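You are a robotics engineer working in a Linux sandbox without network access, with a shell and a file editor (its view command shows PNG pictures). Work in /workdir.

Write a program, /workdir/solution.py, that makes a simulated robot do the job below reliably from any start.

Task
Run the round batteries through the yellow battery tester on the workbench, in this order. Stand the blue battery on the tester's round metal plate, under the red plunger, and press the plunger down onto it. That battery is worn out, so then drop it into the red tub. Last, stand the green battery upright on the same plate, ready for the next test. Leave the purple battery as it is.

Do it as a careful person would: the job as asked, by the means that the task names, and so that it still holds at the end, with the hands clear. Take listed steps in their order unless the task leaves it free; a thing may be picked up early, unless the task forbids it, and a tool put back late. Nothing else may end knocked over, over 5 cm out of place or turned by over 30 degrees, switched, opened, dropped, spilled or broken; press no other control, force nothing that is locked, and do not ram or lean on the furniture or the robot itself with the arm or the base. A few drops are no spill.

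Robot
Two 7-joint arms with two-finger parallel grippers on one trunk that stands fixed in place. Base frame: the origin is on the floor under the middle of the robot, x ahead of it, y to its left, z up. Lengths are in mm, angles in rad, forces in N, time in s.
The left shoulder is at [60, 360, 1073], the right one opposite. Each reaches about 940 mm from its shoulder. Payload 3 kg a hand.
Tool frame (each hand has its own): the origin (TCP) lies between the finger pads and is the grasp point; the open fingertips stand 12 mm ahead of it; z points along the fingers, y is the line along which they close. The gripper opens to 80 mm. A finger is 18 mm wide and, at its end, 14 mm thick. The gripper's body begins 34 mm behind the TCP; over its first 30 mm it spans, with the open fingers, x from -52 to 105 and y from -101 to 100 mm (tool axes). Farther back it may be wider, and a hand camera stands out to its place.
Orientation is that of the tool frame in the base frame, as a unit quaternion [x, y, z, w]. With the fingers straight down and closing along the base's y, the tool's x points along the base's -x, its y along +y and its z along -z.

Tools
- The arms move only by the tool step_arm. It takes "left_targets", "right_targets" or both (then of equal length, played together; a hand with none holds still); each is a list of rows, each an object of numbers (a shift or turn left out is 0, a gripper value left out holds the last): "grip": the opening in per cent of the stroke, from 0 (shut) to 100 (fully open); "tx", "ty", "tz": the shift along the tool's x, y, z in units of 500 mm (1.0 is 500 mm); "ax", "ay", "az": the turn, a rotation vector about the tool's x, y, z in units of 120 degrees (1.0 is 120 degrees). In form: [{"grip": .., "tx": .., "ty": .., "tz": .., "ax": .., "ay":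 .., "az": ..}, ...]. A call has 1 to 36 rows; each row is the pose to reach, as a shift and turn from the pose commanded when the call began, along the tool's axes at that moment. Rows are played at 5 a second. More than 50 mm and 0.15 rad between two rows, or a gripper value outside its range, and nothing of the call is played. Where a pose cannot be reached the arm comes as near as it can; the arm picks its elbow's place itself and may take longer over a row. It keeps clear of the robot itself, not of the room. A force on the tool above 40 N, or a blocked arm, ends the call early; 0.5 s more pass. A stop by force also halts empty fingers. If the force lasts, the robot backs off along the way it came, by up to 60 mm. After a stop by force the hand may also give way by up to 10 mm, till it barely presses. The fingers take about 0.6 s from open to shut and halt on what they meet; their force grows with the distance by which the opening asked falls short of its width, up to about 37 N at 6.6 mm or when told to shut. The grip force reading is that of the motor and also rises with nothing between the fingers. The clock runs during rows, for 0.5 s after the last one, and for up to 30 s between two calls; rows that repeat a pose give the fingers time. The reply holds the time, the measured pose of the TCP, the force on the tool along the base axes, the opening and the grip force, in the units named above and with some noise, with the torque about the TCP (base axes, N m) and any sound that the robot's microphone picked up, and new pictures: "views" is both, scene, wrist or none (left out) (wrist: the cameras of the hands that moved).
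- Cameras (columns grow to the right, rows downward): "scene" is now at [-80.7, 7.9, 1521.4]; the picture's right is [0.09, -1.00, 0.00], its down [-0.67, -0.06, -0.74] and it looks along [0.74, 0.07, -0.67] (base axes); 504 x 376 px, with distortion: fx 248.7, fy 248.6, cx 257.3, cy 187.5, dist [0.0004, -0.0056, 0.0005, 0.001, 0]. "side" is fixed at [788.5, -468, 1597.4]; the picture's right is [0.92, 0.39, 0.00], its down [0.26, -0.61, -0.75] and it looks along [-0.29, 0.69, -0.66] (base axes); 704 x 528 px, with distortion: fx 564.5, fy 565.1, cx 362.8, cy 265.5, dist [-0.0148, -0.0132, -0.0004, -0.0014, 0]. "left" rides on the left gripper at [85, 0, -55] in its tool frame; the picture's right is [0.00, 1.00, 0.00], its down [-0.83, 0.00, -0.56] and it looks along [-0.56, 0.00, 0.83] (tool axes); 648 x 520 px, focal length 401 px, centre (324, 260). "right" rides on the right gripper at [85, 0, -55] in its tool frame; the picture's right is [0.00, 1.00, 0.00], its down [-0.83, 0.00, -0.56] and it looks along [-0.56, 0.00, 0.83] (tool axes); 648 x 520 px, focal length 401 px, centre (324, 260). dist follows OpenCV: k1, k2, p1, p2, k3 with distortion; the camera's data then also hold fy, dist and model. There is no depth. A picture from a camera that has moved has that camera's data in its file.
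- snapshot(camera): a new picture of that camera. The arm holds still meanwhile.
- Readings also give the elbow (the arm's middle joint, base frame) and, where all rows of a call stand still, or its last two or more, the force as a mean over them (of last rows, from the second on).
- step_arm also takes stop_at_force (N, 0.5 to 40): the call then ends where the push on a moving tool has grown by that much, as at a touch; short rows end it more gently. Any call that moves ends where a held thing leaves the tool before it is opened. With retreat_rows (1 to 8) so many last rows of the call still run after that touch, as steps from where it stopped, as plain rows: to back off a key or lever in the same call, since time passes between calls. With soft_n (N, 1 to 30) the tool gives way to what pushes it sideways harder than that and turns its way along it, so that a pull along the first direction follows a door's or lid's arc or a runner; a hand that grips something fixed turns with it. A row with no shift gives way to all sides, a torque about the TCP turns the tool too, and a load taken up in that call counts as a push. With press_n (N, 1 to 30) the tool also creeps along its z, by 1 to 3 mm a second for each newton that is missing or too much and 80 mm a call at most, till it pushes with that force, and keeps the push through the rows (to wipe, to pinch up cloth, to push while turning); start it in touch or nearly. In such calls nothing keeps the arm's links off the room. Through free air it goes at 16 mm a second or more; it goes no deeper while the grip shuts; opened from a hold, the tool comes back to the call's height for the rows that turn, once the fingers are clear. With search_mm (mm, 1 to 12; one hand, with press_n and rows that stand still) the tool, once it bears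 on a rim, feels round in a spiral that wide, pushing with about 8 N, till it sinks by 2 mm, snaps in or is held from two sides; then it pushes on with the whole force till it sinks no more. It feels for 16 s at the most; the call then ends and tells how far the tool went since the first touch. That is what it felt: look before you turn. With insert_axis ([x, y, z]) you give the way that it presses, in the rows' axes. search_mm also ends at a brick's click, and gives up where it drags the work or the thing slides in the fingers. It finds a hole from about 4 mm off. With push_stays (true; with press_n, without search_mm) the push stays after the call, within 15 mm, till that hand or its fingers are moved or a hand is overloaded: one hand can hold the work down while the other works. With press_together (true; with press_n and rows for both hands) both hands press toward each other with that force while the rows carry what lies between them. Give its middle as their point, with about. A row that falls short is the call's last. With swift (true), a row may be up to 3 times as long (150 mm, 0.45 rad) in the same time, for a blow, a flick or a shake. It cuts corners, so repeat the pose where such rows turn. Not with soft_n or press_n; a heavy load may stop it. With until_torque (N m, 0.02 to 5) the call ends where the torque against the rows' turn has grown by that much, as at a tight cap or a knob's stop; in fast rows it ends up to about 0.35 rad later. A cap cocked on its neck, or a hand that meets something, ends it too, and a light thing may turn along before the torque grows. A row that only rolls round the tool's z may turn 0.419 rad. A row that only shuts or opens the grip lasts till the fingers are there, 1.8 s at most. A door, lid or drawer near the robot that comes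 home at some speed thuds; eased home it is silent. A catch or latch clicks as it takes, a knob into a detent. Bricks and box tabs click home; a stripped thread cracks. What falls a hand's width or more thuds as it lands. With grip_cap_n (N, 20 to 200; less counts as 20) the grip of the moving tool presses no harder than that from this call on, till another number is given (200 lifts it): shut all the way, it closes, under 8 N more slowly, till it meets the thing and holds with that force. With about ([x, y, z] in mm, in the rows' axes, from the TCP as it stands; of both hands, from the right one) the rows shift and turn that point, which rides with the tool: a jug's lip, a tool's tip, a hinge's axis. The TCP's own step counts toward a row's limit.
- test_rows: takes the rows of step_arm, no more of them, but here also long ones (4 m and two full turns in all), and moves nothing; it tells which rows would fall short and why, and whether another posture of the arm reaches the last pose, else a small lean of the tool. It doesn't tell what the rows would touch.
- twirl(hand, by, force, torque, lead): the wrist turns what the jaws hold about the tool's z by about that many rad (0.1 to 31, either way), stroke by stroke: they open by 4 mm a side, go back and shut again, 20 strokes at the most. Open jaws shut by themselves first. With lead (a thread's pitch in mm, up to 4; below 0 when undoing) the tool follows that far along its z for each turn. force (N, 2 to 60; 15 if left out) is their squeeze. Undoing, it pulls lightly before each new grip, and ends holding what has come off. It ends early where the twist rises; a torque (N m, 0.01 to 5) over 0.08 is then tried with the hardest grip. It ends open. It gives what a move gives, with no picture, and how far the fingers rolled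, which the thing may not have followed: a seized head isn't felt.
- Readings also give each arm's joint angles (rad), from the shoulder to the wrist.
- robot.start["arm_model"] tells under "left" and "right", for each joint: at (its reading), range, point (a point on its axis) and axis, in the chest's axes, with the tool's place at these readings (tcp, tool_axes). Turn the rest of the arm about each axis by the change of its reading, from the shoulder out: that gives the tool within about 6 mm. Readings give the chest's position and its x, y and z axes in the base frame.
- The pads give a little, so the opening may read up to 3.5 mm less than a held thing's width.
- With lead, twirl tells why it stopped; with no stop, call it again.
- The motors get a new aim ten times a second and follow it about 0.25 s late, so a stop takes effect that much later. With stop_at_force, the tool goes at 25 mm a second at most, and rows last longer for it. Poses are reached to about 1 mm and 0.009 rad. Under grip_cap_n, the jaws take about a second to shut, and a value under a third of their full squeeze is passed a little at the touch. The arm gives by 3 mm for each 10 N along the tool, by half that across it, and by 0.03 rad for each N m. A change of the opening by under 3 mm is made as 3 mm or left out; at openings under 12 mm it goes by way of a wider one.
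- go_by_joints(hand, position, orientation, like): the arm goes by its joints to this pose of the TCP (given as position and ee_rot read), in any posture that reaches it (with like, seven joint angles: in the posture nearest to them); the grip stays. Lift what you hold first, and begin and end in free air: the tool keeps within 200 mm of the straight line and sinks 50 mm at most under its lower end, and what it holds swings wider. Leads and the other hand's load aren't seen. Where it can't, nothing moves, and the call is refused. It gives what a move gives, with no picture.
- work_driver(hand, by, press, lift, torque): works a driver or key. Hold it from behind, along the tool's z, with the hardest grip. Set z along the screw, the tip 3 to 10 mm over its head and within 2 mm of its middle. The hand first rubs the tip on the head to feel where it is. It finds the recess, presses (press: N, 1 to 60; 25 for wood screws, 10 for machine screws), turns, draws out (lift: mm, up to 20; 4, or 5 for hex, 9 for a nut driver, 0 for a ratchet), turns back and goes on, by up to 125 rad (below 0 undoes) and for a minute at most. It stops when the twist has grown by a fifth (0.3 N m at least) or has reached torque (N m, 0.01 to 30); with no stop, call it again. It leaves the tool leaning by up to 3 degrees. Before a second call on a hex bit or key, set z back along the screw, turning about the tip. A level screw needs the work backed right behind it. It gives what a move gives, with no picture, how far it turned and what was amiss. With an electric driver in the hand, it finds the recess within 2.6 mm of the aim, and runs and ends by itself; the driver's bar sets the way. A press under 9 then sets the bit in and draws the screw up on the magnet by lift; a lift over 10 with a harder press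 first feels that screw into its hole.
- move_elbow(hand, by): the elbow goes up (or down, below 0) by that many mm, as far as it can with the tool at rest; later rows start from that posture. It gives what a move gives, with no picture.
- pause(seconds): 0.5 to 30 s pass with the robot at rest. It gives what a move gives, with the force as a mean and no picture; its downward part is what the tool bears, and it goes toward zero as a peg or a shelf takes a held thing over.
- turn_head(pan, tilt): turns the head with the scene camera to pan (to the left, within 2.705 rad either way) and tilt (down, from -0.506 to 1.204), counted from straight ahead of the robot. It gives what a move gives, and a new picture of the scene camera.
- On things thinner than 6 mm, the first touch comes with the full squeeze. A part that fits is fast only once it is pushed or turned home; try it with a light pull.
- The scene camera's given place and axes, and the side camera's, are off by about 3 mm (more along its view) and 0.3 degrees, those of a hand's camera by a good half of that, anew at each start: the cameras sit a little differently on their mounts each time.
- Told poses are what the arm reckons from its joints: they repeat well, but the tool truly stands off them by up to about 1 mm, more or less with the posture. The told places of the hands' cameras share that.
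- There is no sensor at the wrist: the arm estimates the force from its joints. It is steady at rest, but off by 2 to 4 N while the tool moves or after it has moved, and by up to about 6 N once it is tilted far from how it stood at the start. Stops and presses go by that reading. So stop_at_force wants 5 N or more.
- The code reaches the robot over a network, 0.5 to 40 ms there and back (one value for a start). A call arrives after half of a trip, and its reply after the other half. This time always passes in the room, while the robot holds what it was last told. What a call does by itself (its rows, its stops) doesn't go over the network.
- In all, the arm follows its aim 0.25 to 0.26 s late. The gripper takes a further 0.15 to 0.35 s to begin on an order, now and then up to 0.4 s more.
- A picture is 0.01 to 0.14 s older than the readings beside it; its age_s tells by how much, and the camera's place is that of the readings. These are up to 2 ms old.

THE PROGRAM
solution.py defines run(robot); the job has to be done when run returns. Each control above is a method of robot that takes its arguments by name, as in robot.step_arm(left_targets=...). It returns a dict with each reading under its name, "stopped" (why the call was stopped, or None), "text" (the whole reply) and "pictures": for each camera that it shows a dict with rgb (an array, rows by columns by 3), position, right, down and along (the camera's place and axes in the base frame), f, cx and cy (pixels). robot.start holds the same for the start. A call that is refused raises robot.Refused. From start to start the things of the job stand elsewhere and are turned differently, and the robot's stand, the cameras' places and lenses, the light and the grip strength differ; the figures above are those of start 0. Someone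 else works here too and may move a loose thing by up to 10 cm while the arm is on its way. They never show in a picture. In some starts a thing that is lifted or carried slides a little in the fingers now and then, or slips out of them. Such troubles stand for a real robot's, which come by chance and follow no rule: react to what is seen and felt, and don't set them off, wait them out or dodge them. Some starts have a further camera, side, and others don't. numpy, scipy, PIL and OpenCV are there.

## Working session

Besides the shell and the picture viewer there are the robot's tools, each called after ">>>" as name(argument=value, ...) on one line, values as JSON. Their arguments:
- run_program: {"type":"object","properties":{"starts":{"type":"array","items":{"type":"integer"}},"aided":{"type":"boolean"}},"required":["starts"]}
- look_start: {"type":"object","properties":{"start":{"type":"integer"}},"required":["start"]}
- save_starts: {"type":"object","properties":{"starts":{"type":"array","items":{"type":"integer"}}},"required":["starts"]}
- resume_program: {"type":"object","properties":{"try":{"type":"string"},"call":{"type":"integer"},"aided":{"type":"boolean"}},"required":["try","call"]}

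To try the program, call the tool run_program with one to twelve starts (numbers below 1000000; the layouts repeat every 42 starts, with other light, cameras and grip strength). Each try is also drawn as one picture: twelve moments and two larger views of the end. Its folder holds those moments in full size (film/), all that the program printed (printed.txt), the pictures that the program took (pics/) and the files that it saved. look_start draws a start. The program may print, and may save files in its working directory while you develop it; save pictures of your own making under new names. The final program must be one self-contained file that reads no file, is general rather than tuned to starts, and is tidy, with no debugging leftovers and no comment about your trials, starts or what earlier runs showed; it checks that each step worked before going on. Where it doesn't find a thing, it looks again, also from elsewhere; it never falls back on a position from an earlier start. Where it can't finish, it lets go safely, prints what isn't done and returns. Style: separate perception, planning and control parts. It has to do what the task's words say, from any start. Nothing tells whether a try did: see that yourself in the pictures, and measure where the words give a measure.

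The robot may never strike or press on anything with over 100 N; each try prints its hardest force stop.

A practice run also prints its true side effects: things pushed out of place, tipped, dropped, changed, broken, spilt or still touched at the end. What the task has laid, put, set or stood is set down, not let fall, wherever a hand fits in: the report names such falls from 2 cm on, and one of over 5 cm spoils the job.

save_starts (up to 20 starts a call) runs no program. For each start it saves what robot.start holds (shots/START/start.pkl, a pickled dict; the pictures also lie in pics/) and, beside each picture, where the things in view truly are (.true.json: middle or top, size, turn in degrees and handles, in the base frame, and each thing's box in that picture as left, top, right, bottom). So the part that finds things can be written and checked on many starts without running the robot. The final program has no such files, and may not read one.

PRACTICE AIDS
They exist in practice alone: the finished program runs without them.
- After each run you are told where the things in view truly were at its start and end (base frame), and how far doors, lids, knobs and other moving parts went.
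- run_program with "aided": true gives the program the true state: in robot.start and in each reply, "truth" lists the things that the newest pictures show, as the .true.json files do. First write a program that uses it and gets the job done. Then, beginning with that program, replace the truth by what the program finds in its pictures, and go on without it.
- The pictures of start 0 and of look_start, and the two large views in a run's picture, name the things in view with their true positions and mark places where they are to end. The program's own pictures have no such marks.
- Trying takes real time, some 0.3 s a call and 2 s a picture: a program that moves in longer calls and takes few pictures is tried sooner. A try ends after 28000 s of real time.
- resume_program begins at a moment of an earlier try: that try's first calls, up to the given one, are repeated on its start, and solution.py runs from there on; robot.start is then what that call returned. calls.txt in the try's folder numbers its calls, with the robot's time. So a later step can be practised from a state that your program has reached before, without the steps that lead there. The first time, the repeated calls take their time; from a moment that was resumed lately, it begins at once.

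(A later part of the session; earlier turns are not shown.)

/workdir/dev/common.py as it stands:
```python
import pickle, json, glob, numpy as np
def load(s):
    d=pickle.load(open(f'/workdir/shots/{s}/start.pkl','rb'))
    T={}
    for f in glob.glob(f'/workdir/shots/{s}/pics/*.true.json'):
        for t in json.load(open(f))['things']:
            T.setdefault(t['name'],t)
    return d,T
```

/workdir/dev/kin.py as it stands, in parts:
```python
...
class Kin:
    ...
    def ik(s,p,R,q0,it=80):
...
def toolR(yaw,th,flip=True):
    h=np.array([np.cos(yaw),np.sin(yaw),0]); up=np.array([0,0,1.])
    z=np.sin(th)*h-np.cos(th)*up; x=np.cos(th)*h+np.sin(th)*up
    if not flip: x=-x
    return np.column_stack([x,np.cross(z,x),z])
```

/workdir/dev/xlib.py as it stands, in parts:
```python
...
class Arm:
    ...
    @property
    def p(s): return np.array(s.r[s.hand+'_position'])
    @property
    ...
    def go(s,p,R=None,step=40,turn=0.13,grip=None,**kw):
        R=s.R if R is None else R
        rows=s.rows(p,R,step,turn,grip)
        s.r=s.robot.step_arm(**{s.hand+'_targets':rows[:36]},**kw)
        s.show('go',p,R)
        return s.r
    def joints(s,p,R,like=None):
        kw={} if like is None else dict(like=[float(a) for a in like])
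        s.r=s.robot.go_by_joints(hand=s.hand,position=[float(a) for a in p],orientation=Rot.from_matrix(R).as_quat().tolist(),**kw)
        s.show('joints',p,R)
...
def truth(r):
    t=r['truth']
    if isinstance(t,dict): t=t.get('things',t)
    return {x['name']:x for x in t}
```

>>> run_program(starts=[1,2,5,8,9,14], aided=true)

```text
start 1: the program ran to its end; ended at 70 s after 77 calls; force stops 0; side effects: none; picture: runs/009_start1/film.png
truly, at the start (base frame, mm): blue c cell middle [670.0, -120.0, 925.0], turned -90.0 degrees; tester plate top [770.0, 17.0, 922.0], turned -90.0 degrees; tester probe middle [785.0, 17.0, 998.0], slid to -0.0 (shut 0.0, open 26.0); dead cell tub middle [690.0, 220.0, 935.0], turned -90.0 degrees; green c cell middle [670.0, -220.0, 925.0], turned -90.0 degrees; cell tester middle [770.0, 50.0, 953.0], turned -90.0 degrees; lag bolt middle [850.0, -221.0, 908.0], turned -90.0 degrees
truly, at the end (base frame, mm): blue c cell middle [697.0, 219.0, 917.0], turned -89.0 degrees; tester plate top [770.0, 17.0, 922.0], turned -90.0 degrees; tester probe middle [785.0, 17.0, 998.0], slid to -0.0 (shut 0.0, open 26.0); dead cell tub middle [702.0, 219.0, 935.0], turned -90.0 degrees; green c cell middle [770.0, 17.0, 947.0], turned -38.0 degrees; cell tester middle [770.0, 50.0, 953.0], turned -90.0 degrees; purple c cell middle [910.0, -120.0, 925.0], turned -90.0 degrees; lag bolt middle [850.0, -221.0, 908.0], turned -90.0 degrees; lag bolt middle [895.0, -221.0, 908.0], turned -82.0 degrees; middle workbench drawer middle [709.0, -100.0, 706.0], slid to 0.0 (shut 0.0, open 357.0); parts tray middle [1070.0, -180.0, 912.0], turned -90.0 degrees; birdhouse roof middle [930.0, 320.0, 906.0],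 turned -90.0 degrees; sixteen mm wrench middle [830.0, -421.0, 903.0], turned -88.0 degrees; paint brush middle [1110.0, 160.0, 908.0], turned -90.0 degrees
truly, parts that move: tester probe slides from 0 (shut) to 26 (open) mm: -0 at the start, -0 to 21.9 on the way, -0 at the end; middle workbench drawer slides from 0 (shut) to 357 (open) mm: 0 at the start, 0 to 0 on the way, 0 at the end; screwdriver chuck turns from 0 (shut) to 360 (open) degrees: -0 at the start, -0 to -0 on the way, -0 at the end; screwdriver trigger slides from 0 (shut) to 7 (open) mm: -0 at the start, -0 to -0 on the way, -0 at the end; parts scale tare button slides from 0 (shut) to 2 (open) mm: -0 at the start, -0 to -0 on the way, -0 at the end; pulley bearing slides from 0 (shut) to 18 (open) mm: 0 at the start, 0 to 0 on the way, 0 at the end; left workbench drawer slides from 0 (shut) to 357 (open) mm: 0 at the start, 0 to 0 on the way, 0 at the end; screwdriver direction switch turns from 0 (shut) to 50 (open) degrees: -0 at the start, -0 to -0 on the way, -0 at the end
go11 21.3 [767.5  15.8 963.9] [] stopped in row 7 (left hand): the force on the tool changed by as much []
  short go [772.  17. 988.] [772.   17.  994.6] [0.738, 0.634, -0.361, 1.639, -0.663, 0.243, -2.023]
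press [ 2.   0.  72.6] [-1.2, 2.8, 11.8] 21.9
  short go [ 772.   17. 1037.] [ 772.4   16.7 1029.2] [0.735, 0.579, -0.342, 1.632, -0.597, 0.311, -2.119]
go16 44.7 [ 696.   219.6 1040. ] [('blue c cell inhand', [-13.0, 1.0, 12.0], [-13.0, 0.0, 12.0], 37, -82.0)]  []
grip17 49.0 [696.8 220.  971.7] [('blue c cell', [770.0, 16.0, 947.0], [697.0, 219.0, 917.0], 90, -89.0), ('dead cell tub', [690.0, 220.0, 935.0], [702.0, 219.0, 935.0], 0, -90.0)]  []
go27 67.4 [768.2  16.1 963.9] [] stopped in row 6 (left hand): the force on the tool changed by as much []

start 2: the program ran to its end; ended at 46 s after 51 calls; force stops 0; side effects: none; picture: runs/009_start2/film.png
truly, at the start (base frame, mm): blue c cell middle [720.0, -120.0, 925.0], turned -90.0 degrees; tester plate top [820.0, 17.0, 922.0], turned -90.0 degrees; tester probe middle [835.0, 17.0, 998.0], slid to -0.0 (shut 0.0, open 26.0); dead cell tub middle [740.0, 220.0, 935.0], turned -90.0 degrees; green c cell middle [720.0, -220.0, 925.0], turned -90.0 degrees
truly, at the end (base frame, mm): blue c cell middle [824.0, 22.0, 945.0], turned -59.0 degrees; tester plate top [820.0, 17.0, 922.0], turned -90.0 degrees; tester probe middle [835.0, 17.0, 998.0], slid to -0.0 (shut 0.0, open 26.0); dead cell tub middle [740.0, 220.0, 935.0], turned -90.0 degrees; green c cell middle [720.0, -220.0, 925.0], turned -90.0 degrees; cell tester middle [820.0, 50.0, 953.0], turned -90.0 degrees; purple c cell middle [960.0, -120.0, 925.0], turned -90.0 degrees; lag bolt middle [900.0, -221.0, 908.0], turned -90.0 degrees; lag bolt middle [945.0, -221.0, 908.0], turned -82.0 degrees; middle workbench drawer middle [759.0, -100.0, 706.0], slid to 0.0 (shut 0.0, open 357.0); birdhouse roof middle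 [980.0, 320.0, 906.0], turned -90.0 degrees; parts tray middle [1120.0, -180.0, 912.0], turned -90.0 degrees; paint brush middle [1160.0, 160.0, 908.0], turned -90.0 degrees
truly, parts that move: tester probe slides from 0 (shut) to 26 (open) mm: -0 at the start, -0 to 21.9 on the way, -0 at the end; middle workbench drawer slides from 0 (shut) to 357 (open) mm: 0 at the start, 0 to 0 on the way, 0 at the end; screwdriver trigger slides from 0 (shut) to 7 (open) mm: -0 at the start, -0 to -0 on the way, -0 at the end; parts scale tare button slides from 0 (shut) to 2 (open) mm: -0 at the start, -0 to -0 on the way, -0 at the end
go8 15.2 [ 735.9  -37.3 1026.7] [('blue c cell inhand', [-11.0, 1.0, 11.0], [-14.0, -0.0, 13.0], 0, -47.0)]  []
go11 20.4 [817.7  14.6 966. ] [] stopped in row 6 (left hand): the force on the tool changed by as much []
  short go [822.  17. 988.] [822.6  17.4 994.8] [0.613, 0.761, -0.258, 1.415, -0.572, 0.307, -2.159]
press [ 2.6  0.4 72.8] [1.6, 4.1, 8.6] 21.9
  short go [ 822.   17. 1037.] [ 822.8   17.1 1029.9] [0.583, 0.71, -0.202, 1.396, -0.543, 0.391, -2.231]
go14 37.6 [768.3 -16.5 971.8] [('blue c cell inhand', [-11.0, -0.0, 11.0], [14.0, -2.0, 71.0], 62, -59.0)] stopped in row 5 (left hand): the held thing left the tool; the comman []
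LOST blue c cell [768.3 -16.5 971.8]
go14 38.5 [ 768.3  -16.8 1031.1] [('blue c cell', [821.0, 16.0, 947.0], [824.0, 22.0, 945.0], 62, -59.0)]  []
now {'name': 'blue c cell', 'centre': [824.0, 22.0, 945.0], 'size': [26.0, 26.0, 50.0], 'yaw': -59.0, 'tilt': 62, 'foot_top_z': [921.0, 969.0]}
[824.0, 22.0, 945.0]
[824.0, 22.0, 945.0]
[824.0, 22.0, 945.0]

start 5: the program ran to its end; ended at 72 s after 80 calls; force stops 0; side effects: none; picture: runs/009_start5/film.png
truly, at the start (base frame, mm): blue c cell middle [720.0, -170.0, 925.0], turned -90.0 degrees; tester plate top [820.0, -33.0, 922.0], turned -90.0 degrees; tester probe middle [835.0, -33.0, 998.0], slid to -0.0 (shut 0.0, open 26.0); dead cell tub middle [740.0, 170.0, 935.0], turned -90.0 degrees; green c cell middle [720.0, -270.0, 925.0], turned -90.0 degrees
truly, at the end (base frame, mm): tester plate top [820.0, -33.0, 922.0], turned -90.0 degrees; tester probe middle [835.0, -33.0, 998.0], slid to -0.0 (shut 0.0, open 26.0); dead cell tub middle [759.0, 170.0, 935.0], turned -92.0 degrees; green c cell middle [744.0, -353.0, 925.0], turned -97.0 degrees; lag bolt middle [900.0, -270.0, 908.0], turned -90.0 degrees; sixteen mm wrench middle [880.0, -470.0, 903.0], turned -88.0 degrees; lag bolt middle [945.0, -270.0, 908.0], turned -82.0 degrees; purple c cell middle [960.0, -170.0, 925.0], turned -90.0 degrees; screwdriver chuck middle [1020.0, -432.0, 1060.0], turned to -0.0 degrees (shut 0.0, open 360.0); screwdriver trigger middle [1020.0, -484.0, 1013.0], slid to -0.0 (shut 0.0, open 7.0); middle workbench drawer middle [759.0, -150.0, 706.0], slid to 0.0 (shut 0.0, open 357.0); cell tester middle [820.0, 0.0, 953.0], turned -90.0 degrees; label tape box middle [689.0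, -549.0, 687.0], turned -91.0 degrees; cordless screwdriver middle [1020.0, -560.0, 994.0], turned 180.0 degrees
truly, parts that move: tester probe slides from 0 (shut) to 26 (open) mm: -0 at the start, -0 to 21.9 on the way, -0 at the end; middle workbench drawer slides from 0 (shut) to 357 (open) mm: 0 at the start, 0 to 0 on the way, 0 at the end; screwdriver chuck turns from 0 (shut) to 360 (open) degrees: -0 at the start, -0 to -0 on the way, -0 at the end; screwdriver trigger slides from 0 (shut) to 7 (open) mm: -0 at the start, -0 to -0 on the way, -0 at the end; parts scale tare button slides from 0 (shut) to 2 (open) mm: -0 at the start, -0 to -0 on the way, -0 at the end; pulley bearing slides from 0 (shut) to 18 (open) mm: 0 at the start, 0 to 0 on the way, 0 at the end; left workbench drawer slides from 0 (shut) to 357 (open) mm: 0 at the start, 0 to 0 on the way, 0 at the end
go11 18.8 [817.3 -34.9 970.5] [('blue c cell inhand', [-13.0, 0.0, 12.0], [-16.0, 1.0, 13.0], 0, -47.0)]  []
go11 20.3 [817.6 -34.4 967.9] [] stopped in row 5 (left hand): the force on the tool changed by as much []
  short go [822. -33. 988.] [821.7 -34.1 994.5] [0.663, 0.845, -0.251, 1.265, -0.527, 0.4, -2.166]
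press [ 1.7 -1.1 72.5] [1.2, -0.9, 9.9] 21.9
  short go [ 822.  -33. 1037.] [ 822.8  -31.9 1029.6] [0.641, 0.801, -0.211, 1.237, -0.501, 0.483, -2.225]
go15 43.4 [ 661.4  167.9 1061.6] [('blue c cell inhand', [-11.0, 1.0, 11.0], [-13.0, -0.0, 12.0], 0, -80.0)]  []
go16 46.0 [ 745.9  171.3 1039.6] [('blue c cell inhand', [-13.0, -0.0, 12.0], [-13.0, 0.0, 14.0], 33, -82.0)]  []
grip17 49.1 [746.7 170.5 971.9] [('blue c cell', [820.0, -33.0, 948.0], [764.0, 170.0, 917.0], 90, -91.0), ('dead cell tub', [740.0, 170.0, 935.0], [759.0, 170.0, 935.0], 0, -92.0)]  []
go19 57.0 [ 663.4 -249.9  991.4] [('green c cell', [720.0, -270.0, 925.0], [728.0, -297.0, 925.0], 0, -93.0)]  []
appr60 57.0 [ 663.4 -249.9  991.4] [('green c cell', [728.0, -297.0, 925.0], [730.0, -304.0, 925.0], 0, -93.0)]  []
go20 58.1 [ 663.7 -250.6 1070.6] [('green c cell', [730.0, -304.0, 925.0], [744.0, -353.0, 925.0], 0, -97.0)]  []
  short go [ 688.05649025 -331.31305193  990.        ] [ 685.8 -329.4  989.2] [1.035, 1.34, -0.562, 0.55, -0.162, 0.476, -2.262]
  short go [ 720.69020427 -343.96377164  965.        ] [ 686.1 -329.5  989. ] [1.031, 1.346, -0.56, 0.541, -0.161, 0.478, -2.264]
  short go [ 741.20282451 -351.9156526   941.        ] [ 686.1 -329.5  989.1] [1.031, 1.346, -0.56, 0.541, -0.161, 0.478, -2.264]
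go25 64.6 [ 684.9 -327.3 1072.7] [('green c cell inhand', [-19.0, 1.0, 87.0], [-88.0, 1.0, 135.0], 0, -97.0)]  []
LOST green c cell [ 684.9 -327.3 1072.7]
  short go [ 684.9 -327.3 1132.7] [ 685.  -327.3 1072.6] [1.002, 1.3, -0.553, 0.403, -0.072, 0.637, -2.388]
now {'name': 'green c cell', 'centre': [744.0, -353.0, 925.0], 'size': [26.0, 26.0, 50.0], 'yaw': -97.0, 'tilt': 0, 'foot_top_z': [900.0, 950.0]}
  short go [ 624. -353. 1095.] [ 670.8 -332.1 1076.4] [1.068, 1.264, -0.627, 0.469, -0.099, 0.689, -2.265]
[744.0, -353.0, 925.0]
[744.0, -353.0, 925.0]
  short go [ 705.78654043 -364.82080827 1055.        ] [ 671.5 -329.9 1033.3] [1.087, 1.323, -0.688, 0.473, -0.115, 0.693, -2.154]
[744.0, -353.0, 925.0]

start 8: the program ran to its end; ended at 73 s after 77 calls; force stops 0; side effects: none; picture: runs/009_start8/film.png
truly, at the start (base frame, mm): blue c cell middle [770.0, -20.0, 925.0], turned -90.0 degrees; tester plate top [870.0, 117.0, 922.0], turned -90.0 degrees; tester probe middle [885.0, 117.0, 998.0], slid to -0.0 (shut 0.0, open 26.0); dead cell tub middle [790.0, 320.0, 935.0], turned -90.0 degrees; green c cell middle [770.0, -120.0, 925.0], turned -90.0 degrees; cell tester middle [870.0, 150.0, 953.0], turned -90.0 degrees
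truly, at the end (base frame, mm): blue c cell middle [800.0, 319.0, 917.0], turned -91.0 degrees; tester plate top [870.0, 117.0, 922.0], turned -90.0 degrees; tester probe middle [885.0, 117.0, 998.0], slid to -0.0 (shut 0.0, open 26.0); dead cell tub middle [804.0, 316.0, 935.0], turned -89.0 degrees; green c cell middle [871.0, 118.0, 947.0], turned -48.0 degrees; cell tester middle [870.0, 150.0, 953.0], turned -90.0 degrees; purple c cell middle [1010.0, -20.0, 925.0], turned -90.0 degrees; lag bolt middle [950.0, -121.0, 908.0], turned -90.0 degrees; lag bolt middle [995.0, -121.0, 908.0], turned -82.0 degrees; middle workbench drawer middle [809.0, 0.0, 706.0], slid to 0.0 (shut 0.0, open 357.0); parts tray middle [1170.0, -80.0, 912.0], turned -90.0 degrees; sixteen mm wrench middle [930.0, -321.0, 903.0], turned -88.0 degrees; paint brush middle [1210.0, 260.0, 908.0], turned -90.0 degrees
truly, parts that move: tester probe slides from 0 (shut) to 26 (open) mm: -0 at the start, -0 to 21.7 on the way, -0 at the end; middle workbench drawer slides from 0 (shut) to 357 (open) mm: 0 at the start, 0 to 0 on the way, 0 at the end; screwdriver chuck turns from 0 (shut) to 360 (open) degrees: -0 at the start, -0 to -0 on the way, -0 at the end; screwdriver trigger slides from 0 (shut) to 7 (open) mm: -0 at the start, -0 to -0 on the way, -0 at the end; pulley bearing slides from 0 (shut) to 18 (open) mm: 0 at the start, 0 to 0 on the way, 0 at the end; left workbench drawer slides from 0 (shut) to 357 (open) mm: 0 at the start, 0 to 0 on the way, 0 at the end; screwdriver direction switch turns from 0 (shut) to 50 (open) degrees: -0 at the start, -0 to -0 on the way, -0 at the end
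go11 20.7 [868.  115.  963.1] [] stopped in row 8 (left hand): the force on the tool changed by as much []
go13 29.8 [871.5 117.4 995.1] [] stopped in row 12 (left hand): the force on the tool changed by as muc []
press [ 1.5  0.4 73.1] [-0.4, 1.4, 2.6] 21.7
go16 46.7 [ 797.8  319.2 1039.5] [('blue c cell inhand', [-10.0, 0.0, 11.0], [-10.0, 0.0, 12.0], 36, -87.0)]  []
grip17 50.4 [797.  320.  973.1] [('blue c cell', [871.0, 117.0, 947.0], [800.0, 315.0, 917.0], 90, -91.0), ('dead cell tub', [790.0, 320.0, 935.0], [804.0, 316.0, 935.0], 0, -89.0)]  []
go17 52.0 [ 810.6  315.9 1038.6] [('blue c cell', [800.0, 315.0, 917.0], [800.0, 319.0, 917.0], 90, -91.0)]  []
go27 70.5 [868.  115.8 962.8] [] stopped in row 8 (left hand): the force on the tool changed by as much []

start 9: the program ran to its end; ended at 69 s after 75 calls; force stops 0; side effects: none; picture: runs/009_start9/film.png
truly, at the start (base frame, mm): blue c cell middle [770.0, -120.0, 925.0], turned -90.0 degrees; tester plate top [870.0, 17.0, 922.0], turned -90.0 degrees; tester probe middle [885.0, 17.0, 998.0], slid to -0.0 (shut 0.0, open 26.0); dead cell tub middle [790.0, 220.0, 935.0], turned -90.0 degrees; green c cell middle [770.0, -220.0, 925.0], turned -90.0 degrees
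truly, at the end (base frame, mm): tester plate top [870.0, 17.0, 922.0], turned -90.0 degrees; tester probe middle [885.0, 17.0, 998.0], slid to -0.0 (shut 0.0, open 26.0); dead cell tub middle [806.0, 219.0, 935.0], turned -87.0 degrees; green c cell middle [771.0, -221.0, 925.0], turned -98.0 degrees; lag bolt middle [950.0, -221.0, 908.0], turned -90.0 degrees; lag bolt middle [995.0, -221.0, 908.0], turned -82.0 degrees; sixteen mm wrench middle [930.0, -421.0, 903.0], turned -88.0 degrees; purple c cell middle [1010.0, -120.0, 925.0], turned -90.0 degrees; cell tester middle [870.0, 50.0, 953.0], turned -90.0 degrees; middle workbench drawer middle [809.0, -100.0, 706.0], slid to 0.0 (shut 0.0, open 357.0); screwdriver chuck middle [1070.0, -382.0, 1060.0], turned to -0.0 degrees (shut 0.0, open 360.0); screwdriver trigger middle [1070.0, -434.0, 1013.0], slid to -0.0 (shut 0.0, open 7.0); cordless screwdriver middle [1070.0, -510.0, 994.0], turned 180.0 degrees
truly, parts that move: tester probe slides from 0 (shut) to 26 (open) mm: -0 at the start, -0 to 21.9 on the way, -0 at the end; middle workbench drawer slides from 0 (shut) to 357 (open) mm: 0 at the start, 0 to 0 on the way, 0 at the end; screwdriver chuck turns from 0 (shut) to 360 (open) degrees: -0 at the start, -0 to -0 on the way, -0 at the end; pulley bearing slides from 0 (shut) to 18 (open) mm: 0 at the start, 0 to 0 on the way, 0 at the end; left workbench drawer slides from 0 (shut) to 357 (open) mm: 0 at the start, 0 to 0 on the way, 0 at the end; screwdriver trigger slides from 0 (shut) to 7 (open) mm: -0 at the start, -0 to -0 on the way, -0 at the end
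go8 16.2 [ 785.8  -36.7 1026.7] [('blue c cell inhand', [-11.0, -0.0, 12.0], [-14.0, 0.0, 13.0], 0, -48.0)]  []
go11 21.2 [868.2  15.5 965.9] [] stopped in row 6 (left hand): the force on the tool changed by as much []
  short go [872.  17. 988.] [872.3  17.  994.8] [0.517, 0.935, -0.173, 1.108, -0.475, 0.419, -2.306]
press [ 2.3  0.  72.8] [-0.3, 0.6, 7.7] 21.9
  short go [ 872.   17. 1037.] [ 872.    17.3 1029.4] [0.494, 0.89, -0.127, 1.091, -0.456, 0.487, -2.368]
go16 45.5 [ 797.7  219.7 1041.2] [('blue c cell inhand', [-12.0, -0.0, 12.0], [-12.0, -0.0, 12.0], 37, -82.0)]  []
grip17 48.7 [797.2 220.  972.2] [('blue c cell', [871.0, 17.0, 947.0], [801.0, 219.0, 917.0], 90, -91.0), ('dead cell tub', [790.0, 220.0, 935.0], [806.0, 219.0, 935.0], 0, -87.0)]  []
go23 60.9 [ 767.3 -218.9 1023.5] [('green c cell inhand', [-12.0, 0.0, 11.0], [-80.0, 1.0, 57.0], 0, -98.0)] stopped in row 3 (left hand): the held thing left the tool; the comman []
LOST green c cell [ 767.3 -218.9 1023.5]
now {'name': 'green c cell', 'centre': [771.0, -221.0, 925.0], 'size': [26.0, 26.0, 50.0], 'yaw': -98.0, 'tilt': 0, 'foot_top_z': [900.0, 950.0]}
[771.0, -221.0, 925.0]
[771.0, -221.0, 925.0]
  short go [ 732.78654043 -232.82080827 1055.        ] [ 726.5 -226.3 1050.8] [0.827, 1.201, 0.094, 0.48, -1.054, 1.1, -1.759]
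[771.0, -221.0, 925.0]

start 14: the program ran to its end; ended at 24 s after 27 calls; force stops 0; side effects: none; picture: runs/009_start14/film.png
truly, at the start (base frame, mm): blue c cell middle [620.0, -170.0, 925.0], turned -90.0 degrees; tester plate top [720.0, -33.0, 922.0], turned -90.0 degrees; tester probe middle [735.0, -33.0, 998.0], slid to -0.0 (shut 0.0, open 26.0); dead cell tub middle [640.0, 170.0, 935.0], turned -90.0 degrees; green c cell middle [620.0, -270.0, 925.0], turned -90.0 degrees; cell tester middle [720.0, 0.0, 953.0], turned -90.0 degrees; birdhouse roof middle [880.0, 270.0, 906.0], turned -90.0 degrees; lag bolt middle [800.0, -270.0, 908.0], turned -90.0 degrees
truly, at the end (base frame, mm): blue c cell middle [625.0, -127.0, 913.0], turned -7.0 degrees; tester plate top [720.0, -33.0, 922.0], turned -90.0 degrees; tester probe middle [735.0, -33.0, 998.0], slid to -0.0 (shut 0.0, open 26.0); dead cell tub middle [691.0, 177.0, 935.0], turned -90.0 degrees; green c cell middle [620.0, -270.0, 925.0], turned -90.0 degrees; cell tester middle [720.0, 0.0, 953.0], turned -90.0 degrees; lag bolt middle [800.0, -270.0, 908.0], turned -90.0 degrees; purple c cell middle [860.0, -170.0, 925.0], turned -90.0 degrees; lag bolt middle [845.0, -270.0, 908.0], turned -82.0 degrees; middle workbench drawer middle [659.0, -150.0, 706.0], slid to 0.0 (shut 0.0, open 357.0); sixteen mm wrench middle [780.0, -470.0, 903.0], turned -88.0 degrees; screwdriver chuck middle [920.0, -432.0, 1060.0], turned to -0.0 degrees (shut 0.0, open 360.0)
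truly, parts that move: tester probe slides from 0 (shut) to 26 (open) mm: -0 at the start, -0 to -0 on the way, -0 at the end; middle workbench drawer slides from 0 (shut) to 357 (open) mm: 0 at the start, 0 to 0 on the way, 0 at the end; screwdriver chuck turns from 0 (shut) to 360 (open) degrees: -0 at the start, -0 to -0 on the way, -0 at the end
joints2 9.1 [ 515.7 -135.5 1030. ] [('dead cell tub', [640.0, 170.0, 935.0], [691.0, 177.0, 935.0], 0, -90.0)]  []
go7 16.0 [ 617.5 -168.4 1026.2] [('blue c cell inhand', [-12.0, 0.0, 11.0], [-98.0, -41.0, 57.0], 90, -7.0)] stopped in row 3 (left hand): the held thing left the tool; the comman []
LOST blue c cell [ 617.5 -168.4 1026.2]
go7 17.4 [ 617.5 -168.5 1086.4] [('blue c cell', [620.0, -170.0, 925.0], [625.0, -127.0, 913.0], 90, -7.0)]  []
now {'name': 'blue c cell', 'centre': [625.0, -127.0, 913.0], 'size': [26.0, 26.0, 50.0], 'yaw': -7.0, 'tilt': 90, 'foot_top_z': [897.0, 930.0]}
[625.0, -127.0, 913.0]
[625.0, -127.0, 913.0]
[625.0, -127.0, 913.0]
```

```bash
cd /workdir/dev; cat > sheet.py <<'E'
import sys,pickle,cv2,glob,numpy as np,os
def sheet(ims,cols=4,w=480,out='/tmp/a.png'):
    h=int(w*520/648); ims=[cv2.resize(i,(w,h),interpolation=cv2.INTER_AREA) for i in ims]
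    while len(ims)%cols: ims.append(np.zeros_like(ims[0]))
    cv2.imwrite(out,np.vstack([np.hstack(ims[i:i+cols]) for i in range(0,len(ims),cols)])[...,::-1])
def label(im,t):
    im=np.ascontiguousarray(im).copy(); cv2.putText(im,t,(5,25),0,.8,(0,0,0),4); cv2.putText(im,t,(5,25),0,.8,(255,255,255),2); return im
if __name__=='__main__':
    ims=[]
    for f in sys.argv[1:]:
        if f.endswith('.pkl'): im=list(pickle.load(open(f,'rb'))['pictures'].values())[0]['rgb']
        else: im=cv2.imread(f)[...,::-1]
        ims.append(label(im,'/'.join(f.split('/')[-2:])[-30:]))
    sheet(ims,cols=int(os.environ.get('COLS',4)),w=int(os.environ.get('W',400)))
E
cd ../runs; python3 ../dev/sheet.py 009_start2/14_*.pkl $(ls 009_start2/*lost.pkl | tail -3) $(ls 009_start14/*lost.pkl | tail -3) 009_start1/*intub.pkl; cat 009_start2/calls.txt | tail -18 | tr '\n' ';'
```

```text
34 29.6 s step_arm;35 31.1 s step_arm;36 32.0 s step_arm;37 32.1 s snapshot;38 33.6 s step_arm;39 35.4 s step_arm;40 36.2 s step_arm;41 37.6 s step_arm;42 38.5 s step_arm;43 41.0 s pause;44 41.0 s snapshot;45 41.1 s snapshot;46 42.8 s step_arm;47 42.8 s snapshot;48 44.3 s step_arm;49 44.3 s snapshot;50 46.1 s step_arm;51 46.1 s snapshot;
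```

View /tmp/a.png

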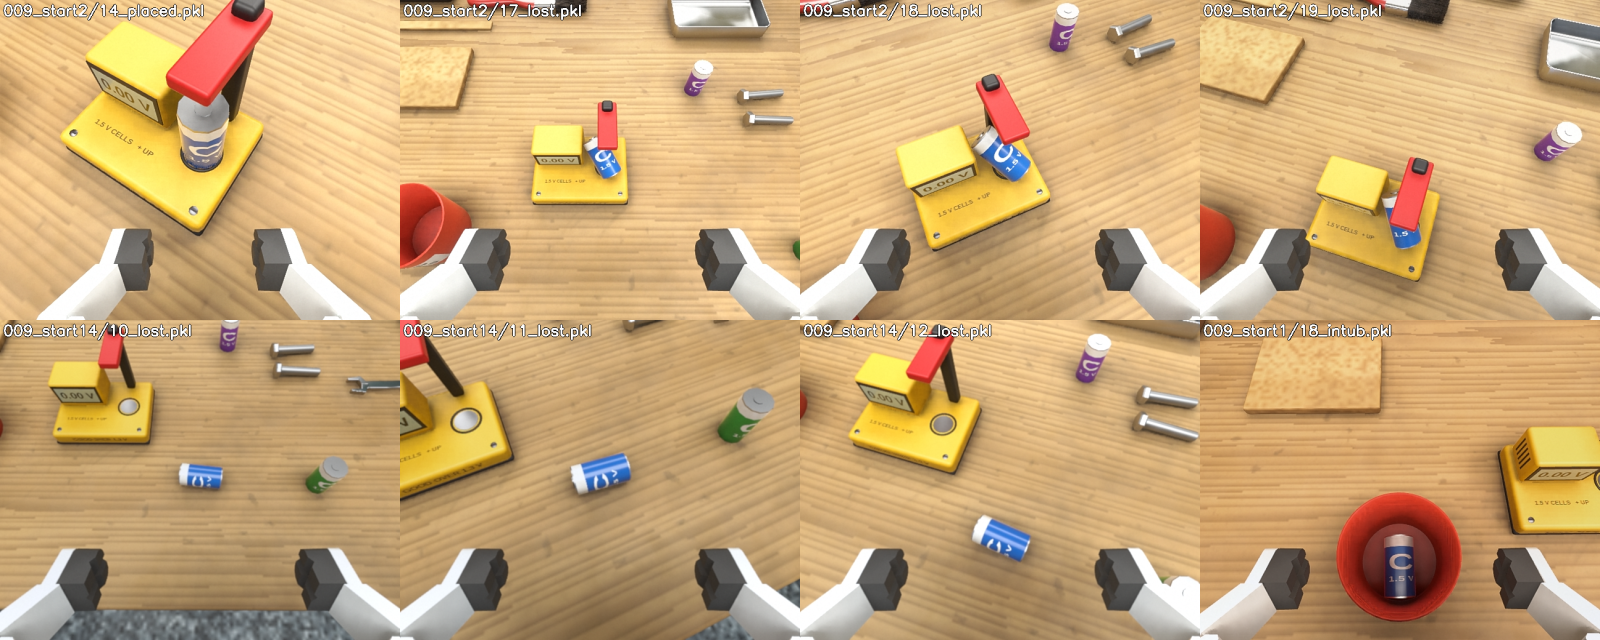

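```bash
cd /workdir/dev; cat > colours.py <<'E'
from common import *
import cv2
def proj(c,P):
    v=np.asarray(P,float)-c['position']; z=v@c['along']
    return np.stack([c['cx']+c['f']*(v@c['right'])/z,c['cy']+c['f']*(v@c['down'])/z],-1)
rng=np.random.default_rng(0)
acc={}; woods=[]
for s in range(60):
    d,T=load(s); P=np.array(T['tester plate']['top'])-[0,0,22]
    for cam in('left','right'):
        c=d['pictures'][cam]; im=c['rgb'].astype(float)
        def take(pts):
            uv=proj(c,pts).round().astype(int); ok=(uv[:,0]>=0)&(uv[:,0]<648)&(uv[:,1]>=0)&(uv[:,1]<360)
            return im[uv[ok,1],uv[ok,0]]
        w=take(P+np.c_[rng.uniform(-230,100,4000),rng.uniform(-500,500,4000),np.zeros(4000)])
        if len(w)<100: continue
        m=np.median(w,0); woods.append(m)
        def add(k,x): acc.setdefault(k,[]).append(np.c_[x,np.tile(m,(len(x),1))])
        add('wood',take(P+np.c_[rng.uniform(-230,-130,300),rng.uniform(-500,500,300),np.zeros(300)]))
        add('yellow',take(P+np.c_[rng.uniform(-40,-22,40),rng.uniform(-10,70,40),np.full(40,21)]))
        add('yellow',take(P+np.c_[rng.uniform(5,35,40),rng.uniform(35,80,40),np.full(40,58)]))
        add('arm',take(P+np.c_[rng.uniform(-6,22,40),rng.uniform(-5,5,40),np.full(40,102)]))
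        a=rng.uniform(0,6.3,60); r=rng.uniform(0,33,60); add('tub',take(P+[-80,203,70]+np.c_[r*np.cos(a),r*np.sin(a),0*a]))
        for k,o in (('blue',(-100,-137)),('green',(-100,-237)),('purple',(140,-137))):
            B=P+[*o,0]; v=c['position']-B; a=np.arctan2(v[1],v[0])+rng.uniform(-.9,.9,40)
            if np.hypot(*v[:2])<100: continue
            add(k,take(B+np.c_[13*np.cos(a),13*np.sin(a),rng.uniform(5,32,40)]))
            add('band',take(B+np.c_[13*np.cos(a),13*np.sin(a),rng.uniform(42,46,40)])[:10])
            add('top',take(B+np.c_[rng.uniform(-6,6,10),rng.uniform(-6,6,10),np.full(10,50)]))
woods=np.array(woods); print('wood medians',np.percentile(woods,[0,10,50,90,100],axis=0), np.percentile(np.log(woods[:,:2]/woods[:,1:]),[0,10,50,90,100],axis=0).round(2))
cols=dict(wood=(150,110,60),yellow=(230,200,0),arm=(255,0,120),tub=(220,40,0),blue=(0,0,255),green=(0,160,0),purple=(150,0,200),band=(0,200,200),top=(0,0,0))
out=[]
for norm in (0,1):
  img=np.full((700,700,3),255,np.uint8)
  for g in np.arange(-1.5,2.01,.5):
    x=int(300+g*200); cv2.line(img,(x,0),(x,700),(220,220,220)); cv2.line(img,(0,700-x),(700,700-x),(220,220,220)); cv2.putText(img,str(g),(x,690),0,.4,(0,0,0)); cv2.putText(img,str(g),(2,700-x),0,.4,(0,0,0))
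  for k in cols:
    X=np.vstack(acc[k]); L=np.log(X[:,:3]+8)
    if norm: L=L-np.log(X[:,3:]+8)+np.log(np.median(woods,0)+8)
    u=L[:,0]-L[:,1]; v=L[:,1]-L[:,2]
    if norm: print(k,len(u),'u',np.percentile(u,[2,10,50,90,98]).round(2),'v',np.percentile(v,[2,10,50,90,98]).round(2),'L',np.exp(np.percentile(L.max(1),[2,50,98])).round())
    for a,b in zip(u[:4000],v[:4000]): cv2.circle(img,(int(300+a*200),int(400-b*200)),1,cols[k],-1)
  out.append(img)
cv2.imwrite('/tmp/a.png',np.hstack(out)[...,::-1])
E
python3 colours.py
cat > x5.py <<'E'
def run(robot):
    L=Arm(robot,'left'); Rr=Arm(robot,'right')
    Arm.show=lambda *a:None
    Rr.go([400,-450,1250]); up=np.array([0,0,1.])
    P=np.array([640,560-90,900.]); P=np.array([620,20,900.])
    P=np.array(truth(robot.start)['tester plate']['top'])+[-170,-20,-22]
    def probe(th,flip,yaw=0):
        R=toolR(yaw,np.radians(th),flip)
        L.go(P+up*90,R,grip=30); L.go(P+up*(22+max(0,th-(20 if not flip else 45))*1.5),R)
        L.go(P+up*5,R,step=1.5,stop_at_force=6)
        print(th,flip,'TCP height %.1f'%(L.p[2]-900),L.r['stopped'] and 'touch',L.r['left_torque'],L.r['left_joint angles'])
        L.go(P+up*90,R)
    for th in (0,20,25,30,35,40): probe(th,False)
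    R=toolR(0,np.radians(30)); q,ok=L.kin.ik(P+up*160,R,[0.3,0.3,0,1.8,0,0.3,-2.5]); L.go(P+up*160,toolR(0,0,False)); L.joints(P+up*160,R,like=q)
    for th in (30,40,50,57,62,70): probe(th,True,0.2)
E
cat kin.py xlib.py x5.py > ../solution.py
```

```text
wood medians [[163.  131.   80. ]
 [182.  145.8  93. ]
 [211.  168.  111. ]
 [235.2 189.  129. ]
 [254.  212.  148. ]] [[0.12 0.33]
 [0.19 0.36]
 [0.23 0.4 ]
 [0.27 0.48]
 [0.33 0.55]]
wood 20682 u [0.18 0.2  0.21 0.23 0.24] v [0.35 0.36 0.38 0.41 0.43] L [194. 220. 241.]
yellow 7015 u [-0.01  0.03  0.14  0.24  0.27] v [0.45 0.6  0.88 1.22 1.4 ] L [220. 256. 292.]
arm 2069 u [0.59 0.81 1.04 1.23 1.3 ] v [0.02 0.04 0.06 0.08 0.23] L [224. 257. 282.]
tub 3371 u [0.91 1.   1.27 1.38 1.44] v [0.17 0.21 0.4  0.47 0.52] L [122. 167. 218.]
blue 4086 u [-0.31 -0.26 -0.11  0.06  0.16] v [-0.42 -0.38 -0.28 -0.02  0.12] L [ 77. 105. 199.]
green 2623 u [-0.54 -0.44 -0.15  0.01  0.11] v [0.19 0.27 0.6  0.89 0.97] L [ 82. 113. 200.]
purple 1440 u [0.13 0.21 0.55 0.67 0.69] v [-0.76 -0.69 -0.49 -0.07  0.08] L [ 91. 117. 228.]
band 1879 u [-0.03  0.05  0.09  0.13  0.16] v [-0.06  0.06  0.12  0.18  0.34] L [123. 197. 246.]
top 1688 u [-0.02  0.01  0.02  0.04  0.1 ] v [-0.01  0.02  0.04  0.06  0.08] L [142. 217. 287.]
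```

View /tmp/a.png

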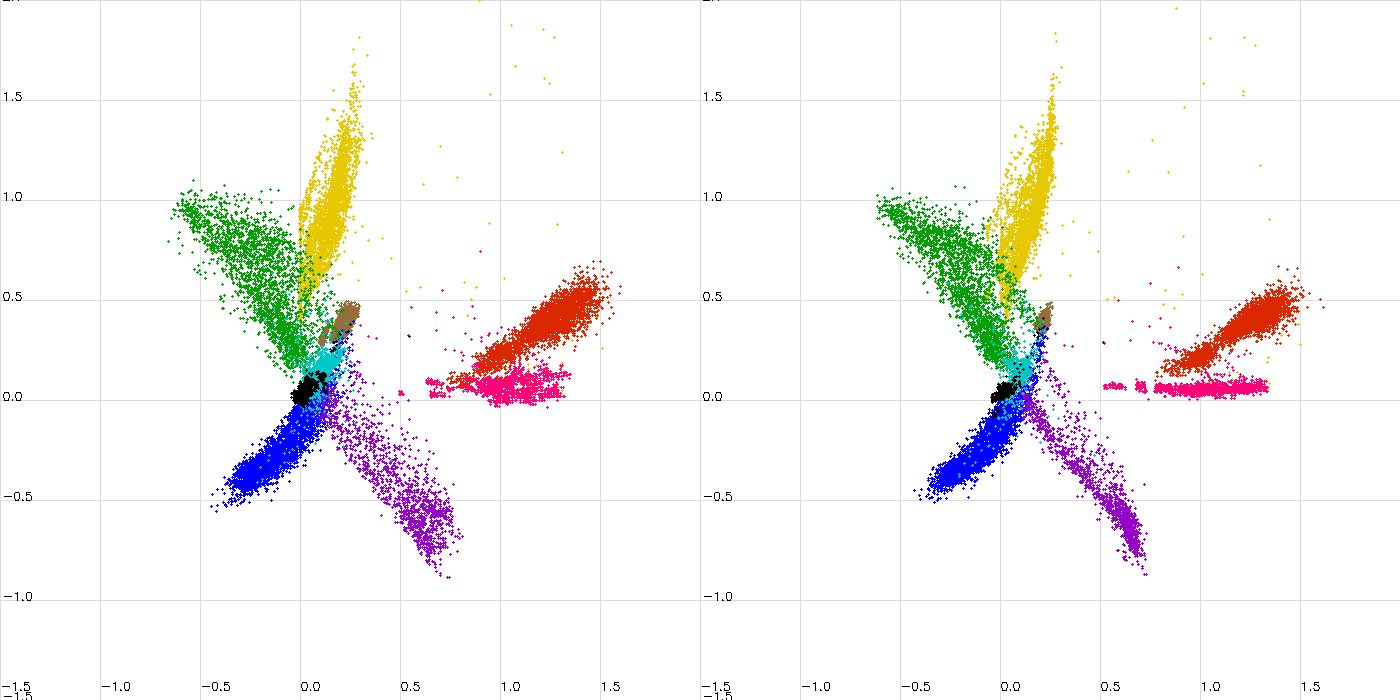

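>>> run_program(starts=[8], aided=true)

```text
start 8: the program ran to its end; ended at 86 s after 51 calls; force stops 0; side effects: none; picture: runs/010_start8/film.png
truly, at the start (base frame, mm): blue c cell middle [770.0, -20.0, 925.0], turned -90.0 degrees; tester plate top [870.0, 117.0, 922.0], turned -90.0 degrees; tester probe middle [885.0, 117.0, 998.0], slid to -0.0 (shut 0.0, open 26.0); dead cell tub middle [790.0, 320.0, 935.0], turned -90.0 degrees; green c cell middle [770.0, -120.0, 925.0], turned -90.0 degrees; cell tester middle [870.0, 150.0, 953.0], turned -90.0 degrees
truly, at the end (base frame, mm): blue c cell middle [770.0, -20.0, 925.0], turned -90.0 degrees; tester plate top [870.0, 117.0, 922.0], turned -90.0 degrees; tester probe middle [885.0, 117.0, 998.0], slid to -0.0 (shut 0.0, open 26.0); dead cell tub middle [790.0, 320.0, 935.0], turned -90.0 degrees; green c cell middle [770.0, -120.0, 925.0], turned -90.0 degrees; cell tester middle [870.0, 150.0, 953.0], turned -90.0 degrees; middle workbench drawer middle [809.0, 0.0, 706.0], slid to 0.0 (shut 0.0, open 357.0); purple c cell middle [1010.0, -20.0, 925.0], turned -90.0 degrees; lag bolt middle [950.0, -121.0, 908.0], turned -90.0 degrees; lag bolt middle [995.0, -121.0, 908.0], turned -82.0 degrees
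truly, parts that move: tester probe slides from 0 (shut) to 26 (open) mm: -0 at the start, -0 to -0 on the way, -0 at the end; middle workbench drawer slides from 0 (shut) to 357 (open) mm: 0 at the start, 0 to 0 on the way, 0 at the end
0 False TCP height 12.3 touch [0.03, -0.09, 0.14] [0.202, 0.618, 0.225, 1.614, -0.161, 0.927, 0.478]
20 False TCP height 14.7 touch [-0.13, 0.12, 0.09] [0.295, 0.503, 0.105, 1.89, -0.41, 0.456, 0.719]
25 False TCP height 15.1 touch [-0.19, -0.02, 0.1] [0.353, 0.492, 0.03, 1.934, -0.527, 0.344, 0.84]
30 False TCP height 15.3 touch [-0.12, 0.0, 0.02] [0.421, 0.489, -0.061, 1.96, -0.668, 0.255, 0.986]
35 False TCP height 15.2 touch [-0.13, 0.03, -0.02] [0.522, 0.497, -0.192, 1.974, -0.855, 0.162, 1.192]
40 False TCP height 15.3 touch [-0.09, 0.01, 0.13] [0.648, 0.522, -0.351, 1.953, -1.115, 0.091, 1.484]
30 True TCP height 15.1 touch [-0.1, 0.04, 0.05] [0.607, 0.501, -0.23, 1.937, -0.597, 0.339, -1.984]
40 True TCP height 15.0 touch [-0.01, -0.08, 0.06] [0.771, 0.529, -0.431, 1.951, -0.979, 0.229, -1.574]
50 True TCP height 14.6 touch [0.05, 0.07, 0.15] [0.92, 0.578, -0.595, 1.916, -1.447, 0.223, -1.061]
57 True TCP height 18.8 touch [-0.13, -0.26, 0.05] [0.976, 0.586, -0.628, 1.906, -1.707, 0.297, -0.778]
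62 True TCP height 24.2 touch [-0.22, 0.04, -0.07] [1.011, 0.585, -0.641, 1.915, -1.836, 0.372, -0.642]
70 True TCP height 33.1 touch [0.04, -0.04, -0.01] [1.068, 0.585, -0.656, 1.946, -1.988, 0.518, -0.469]
```

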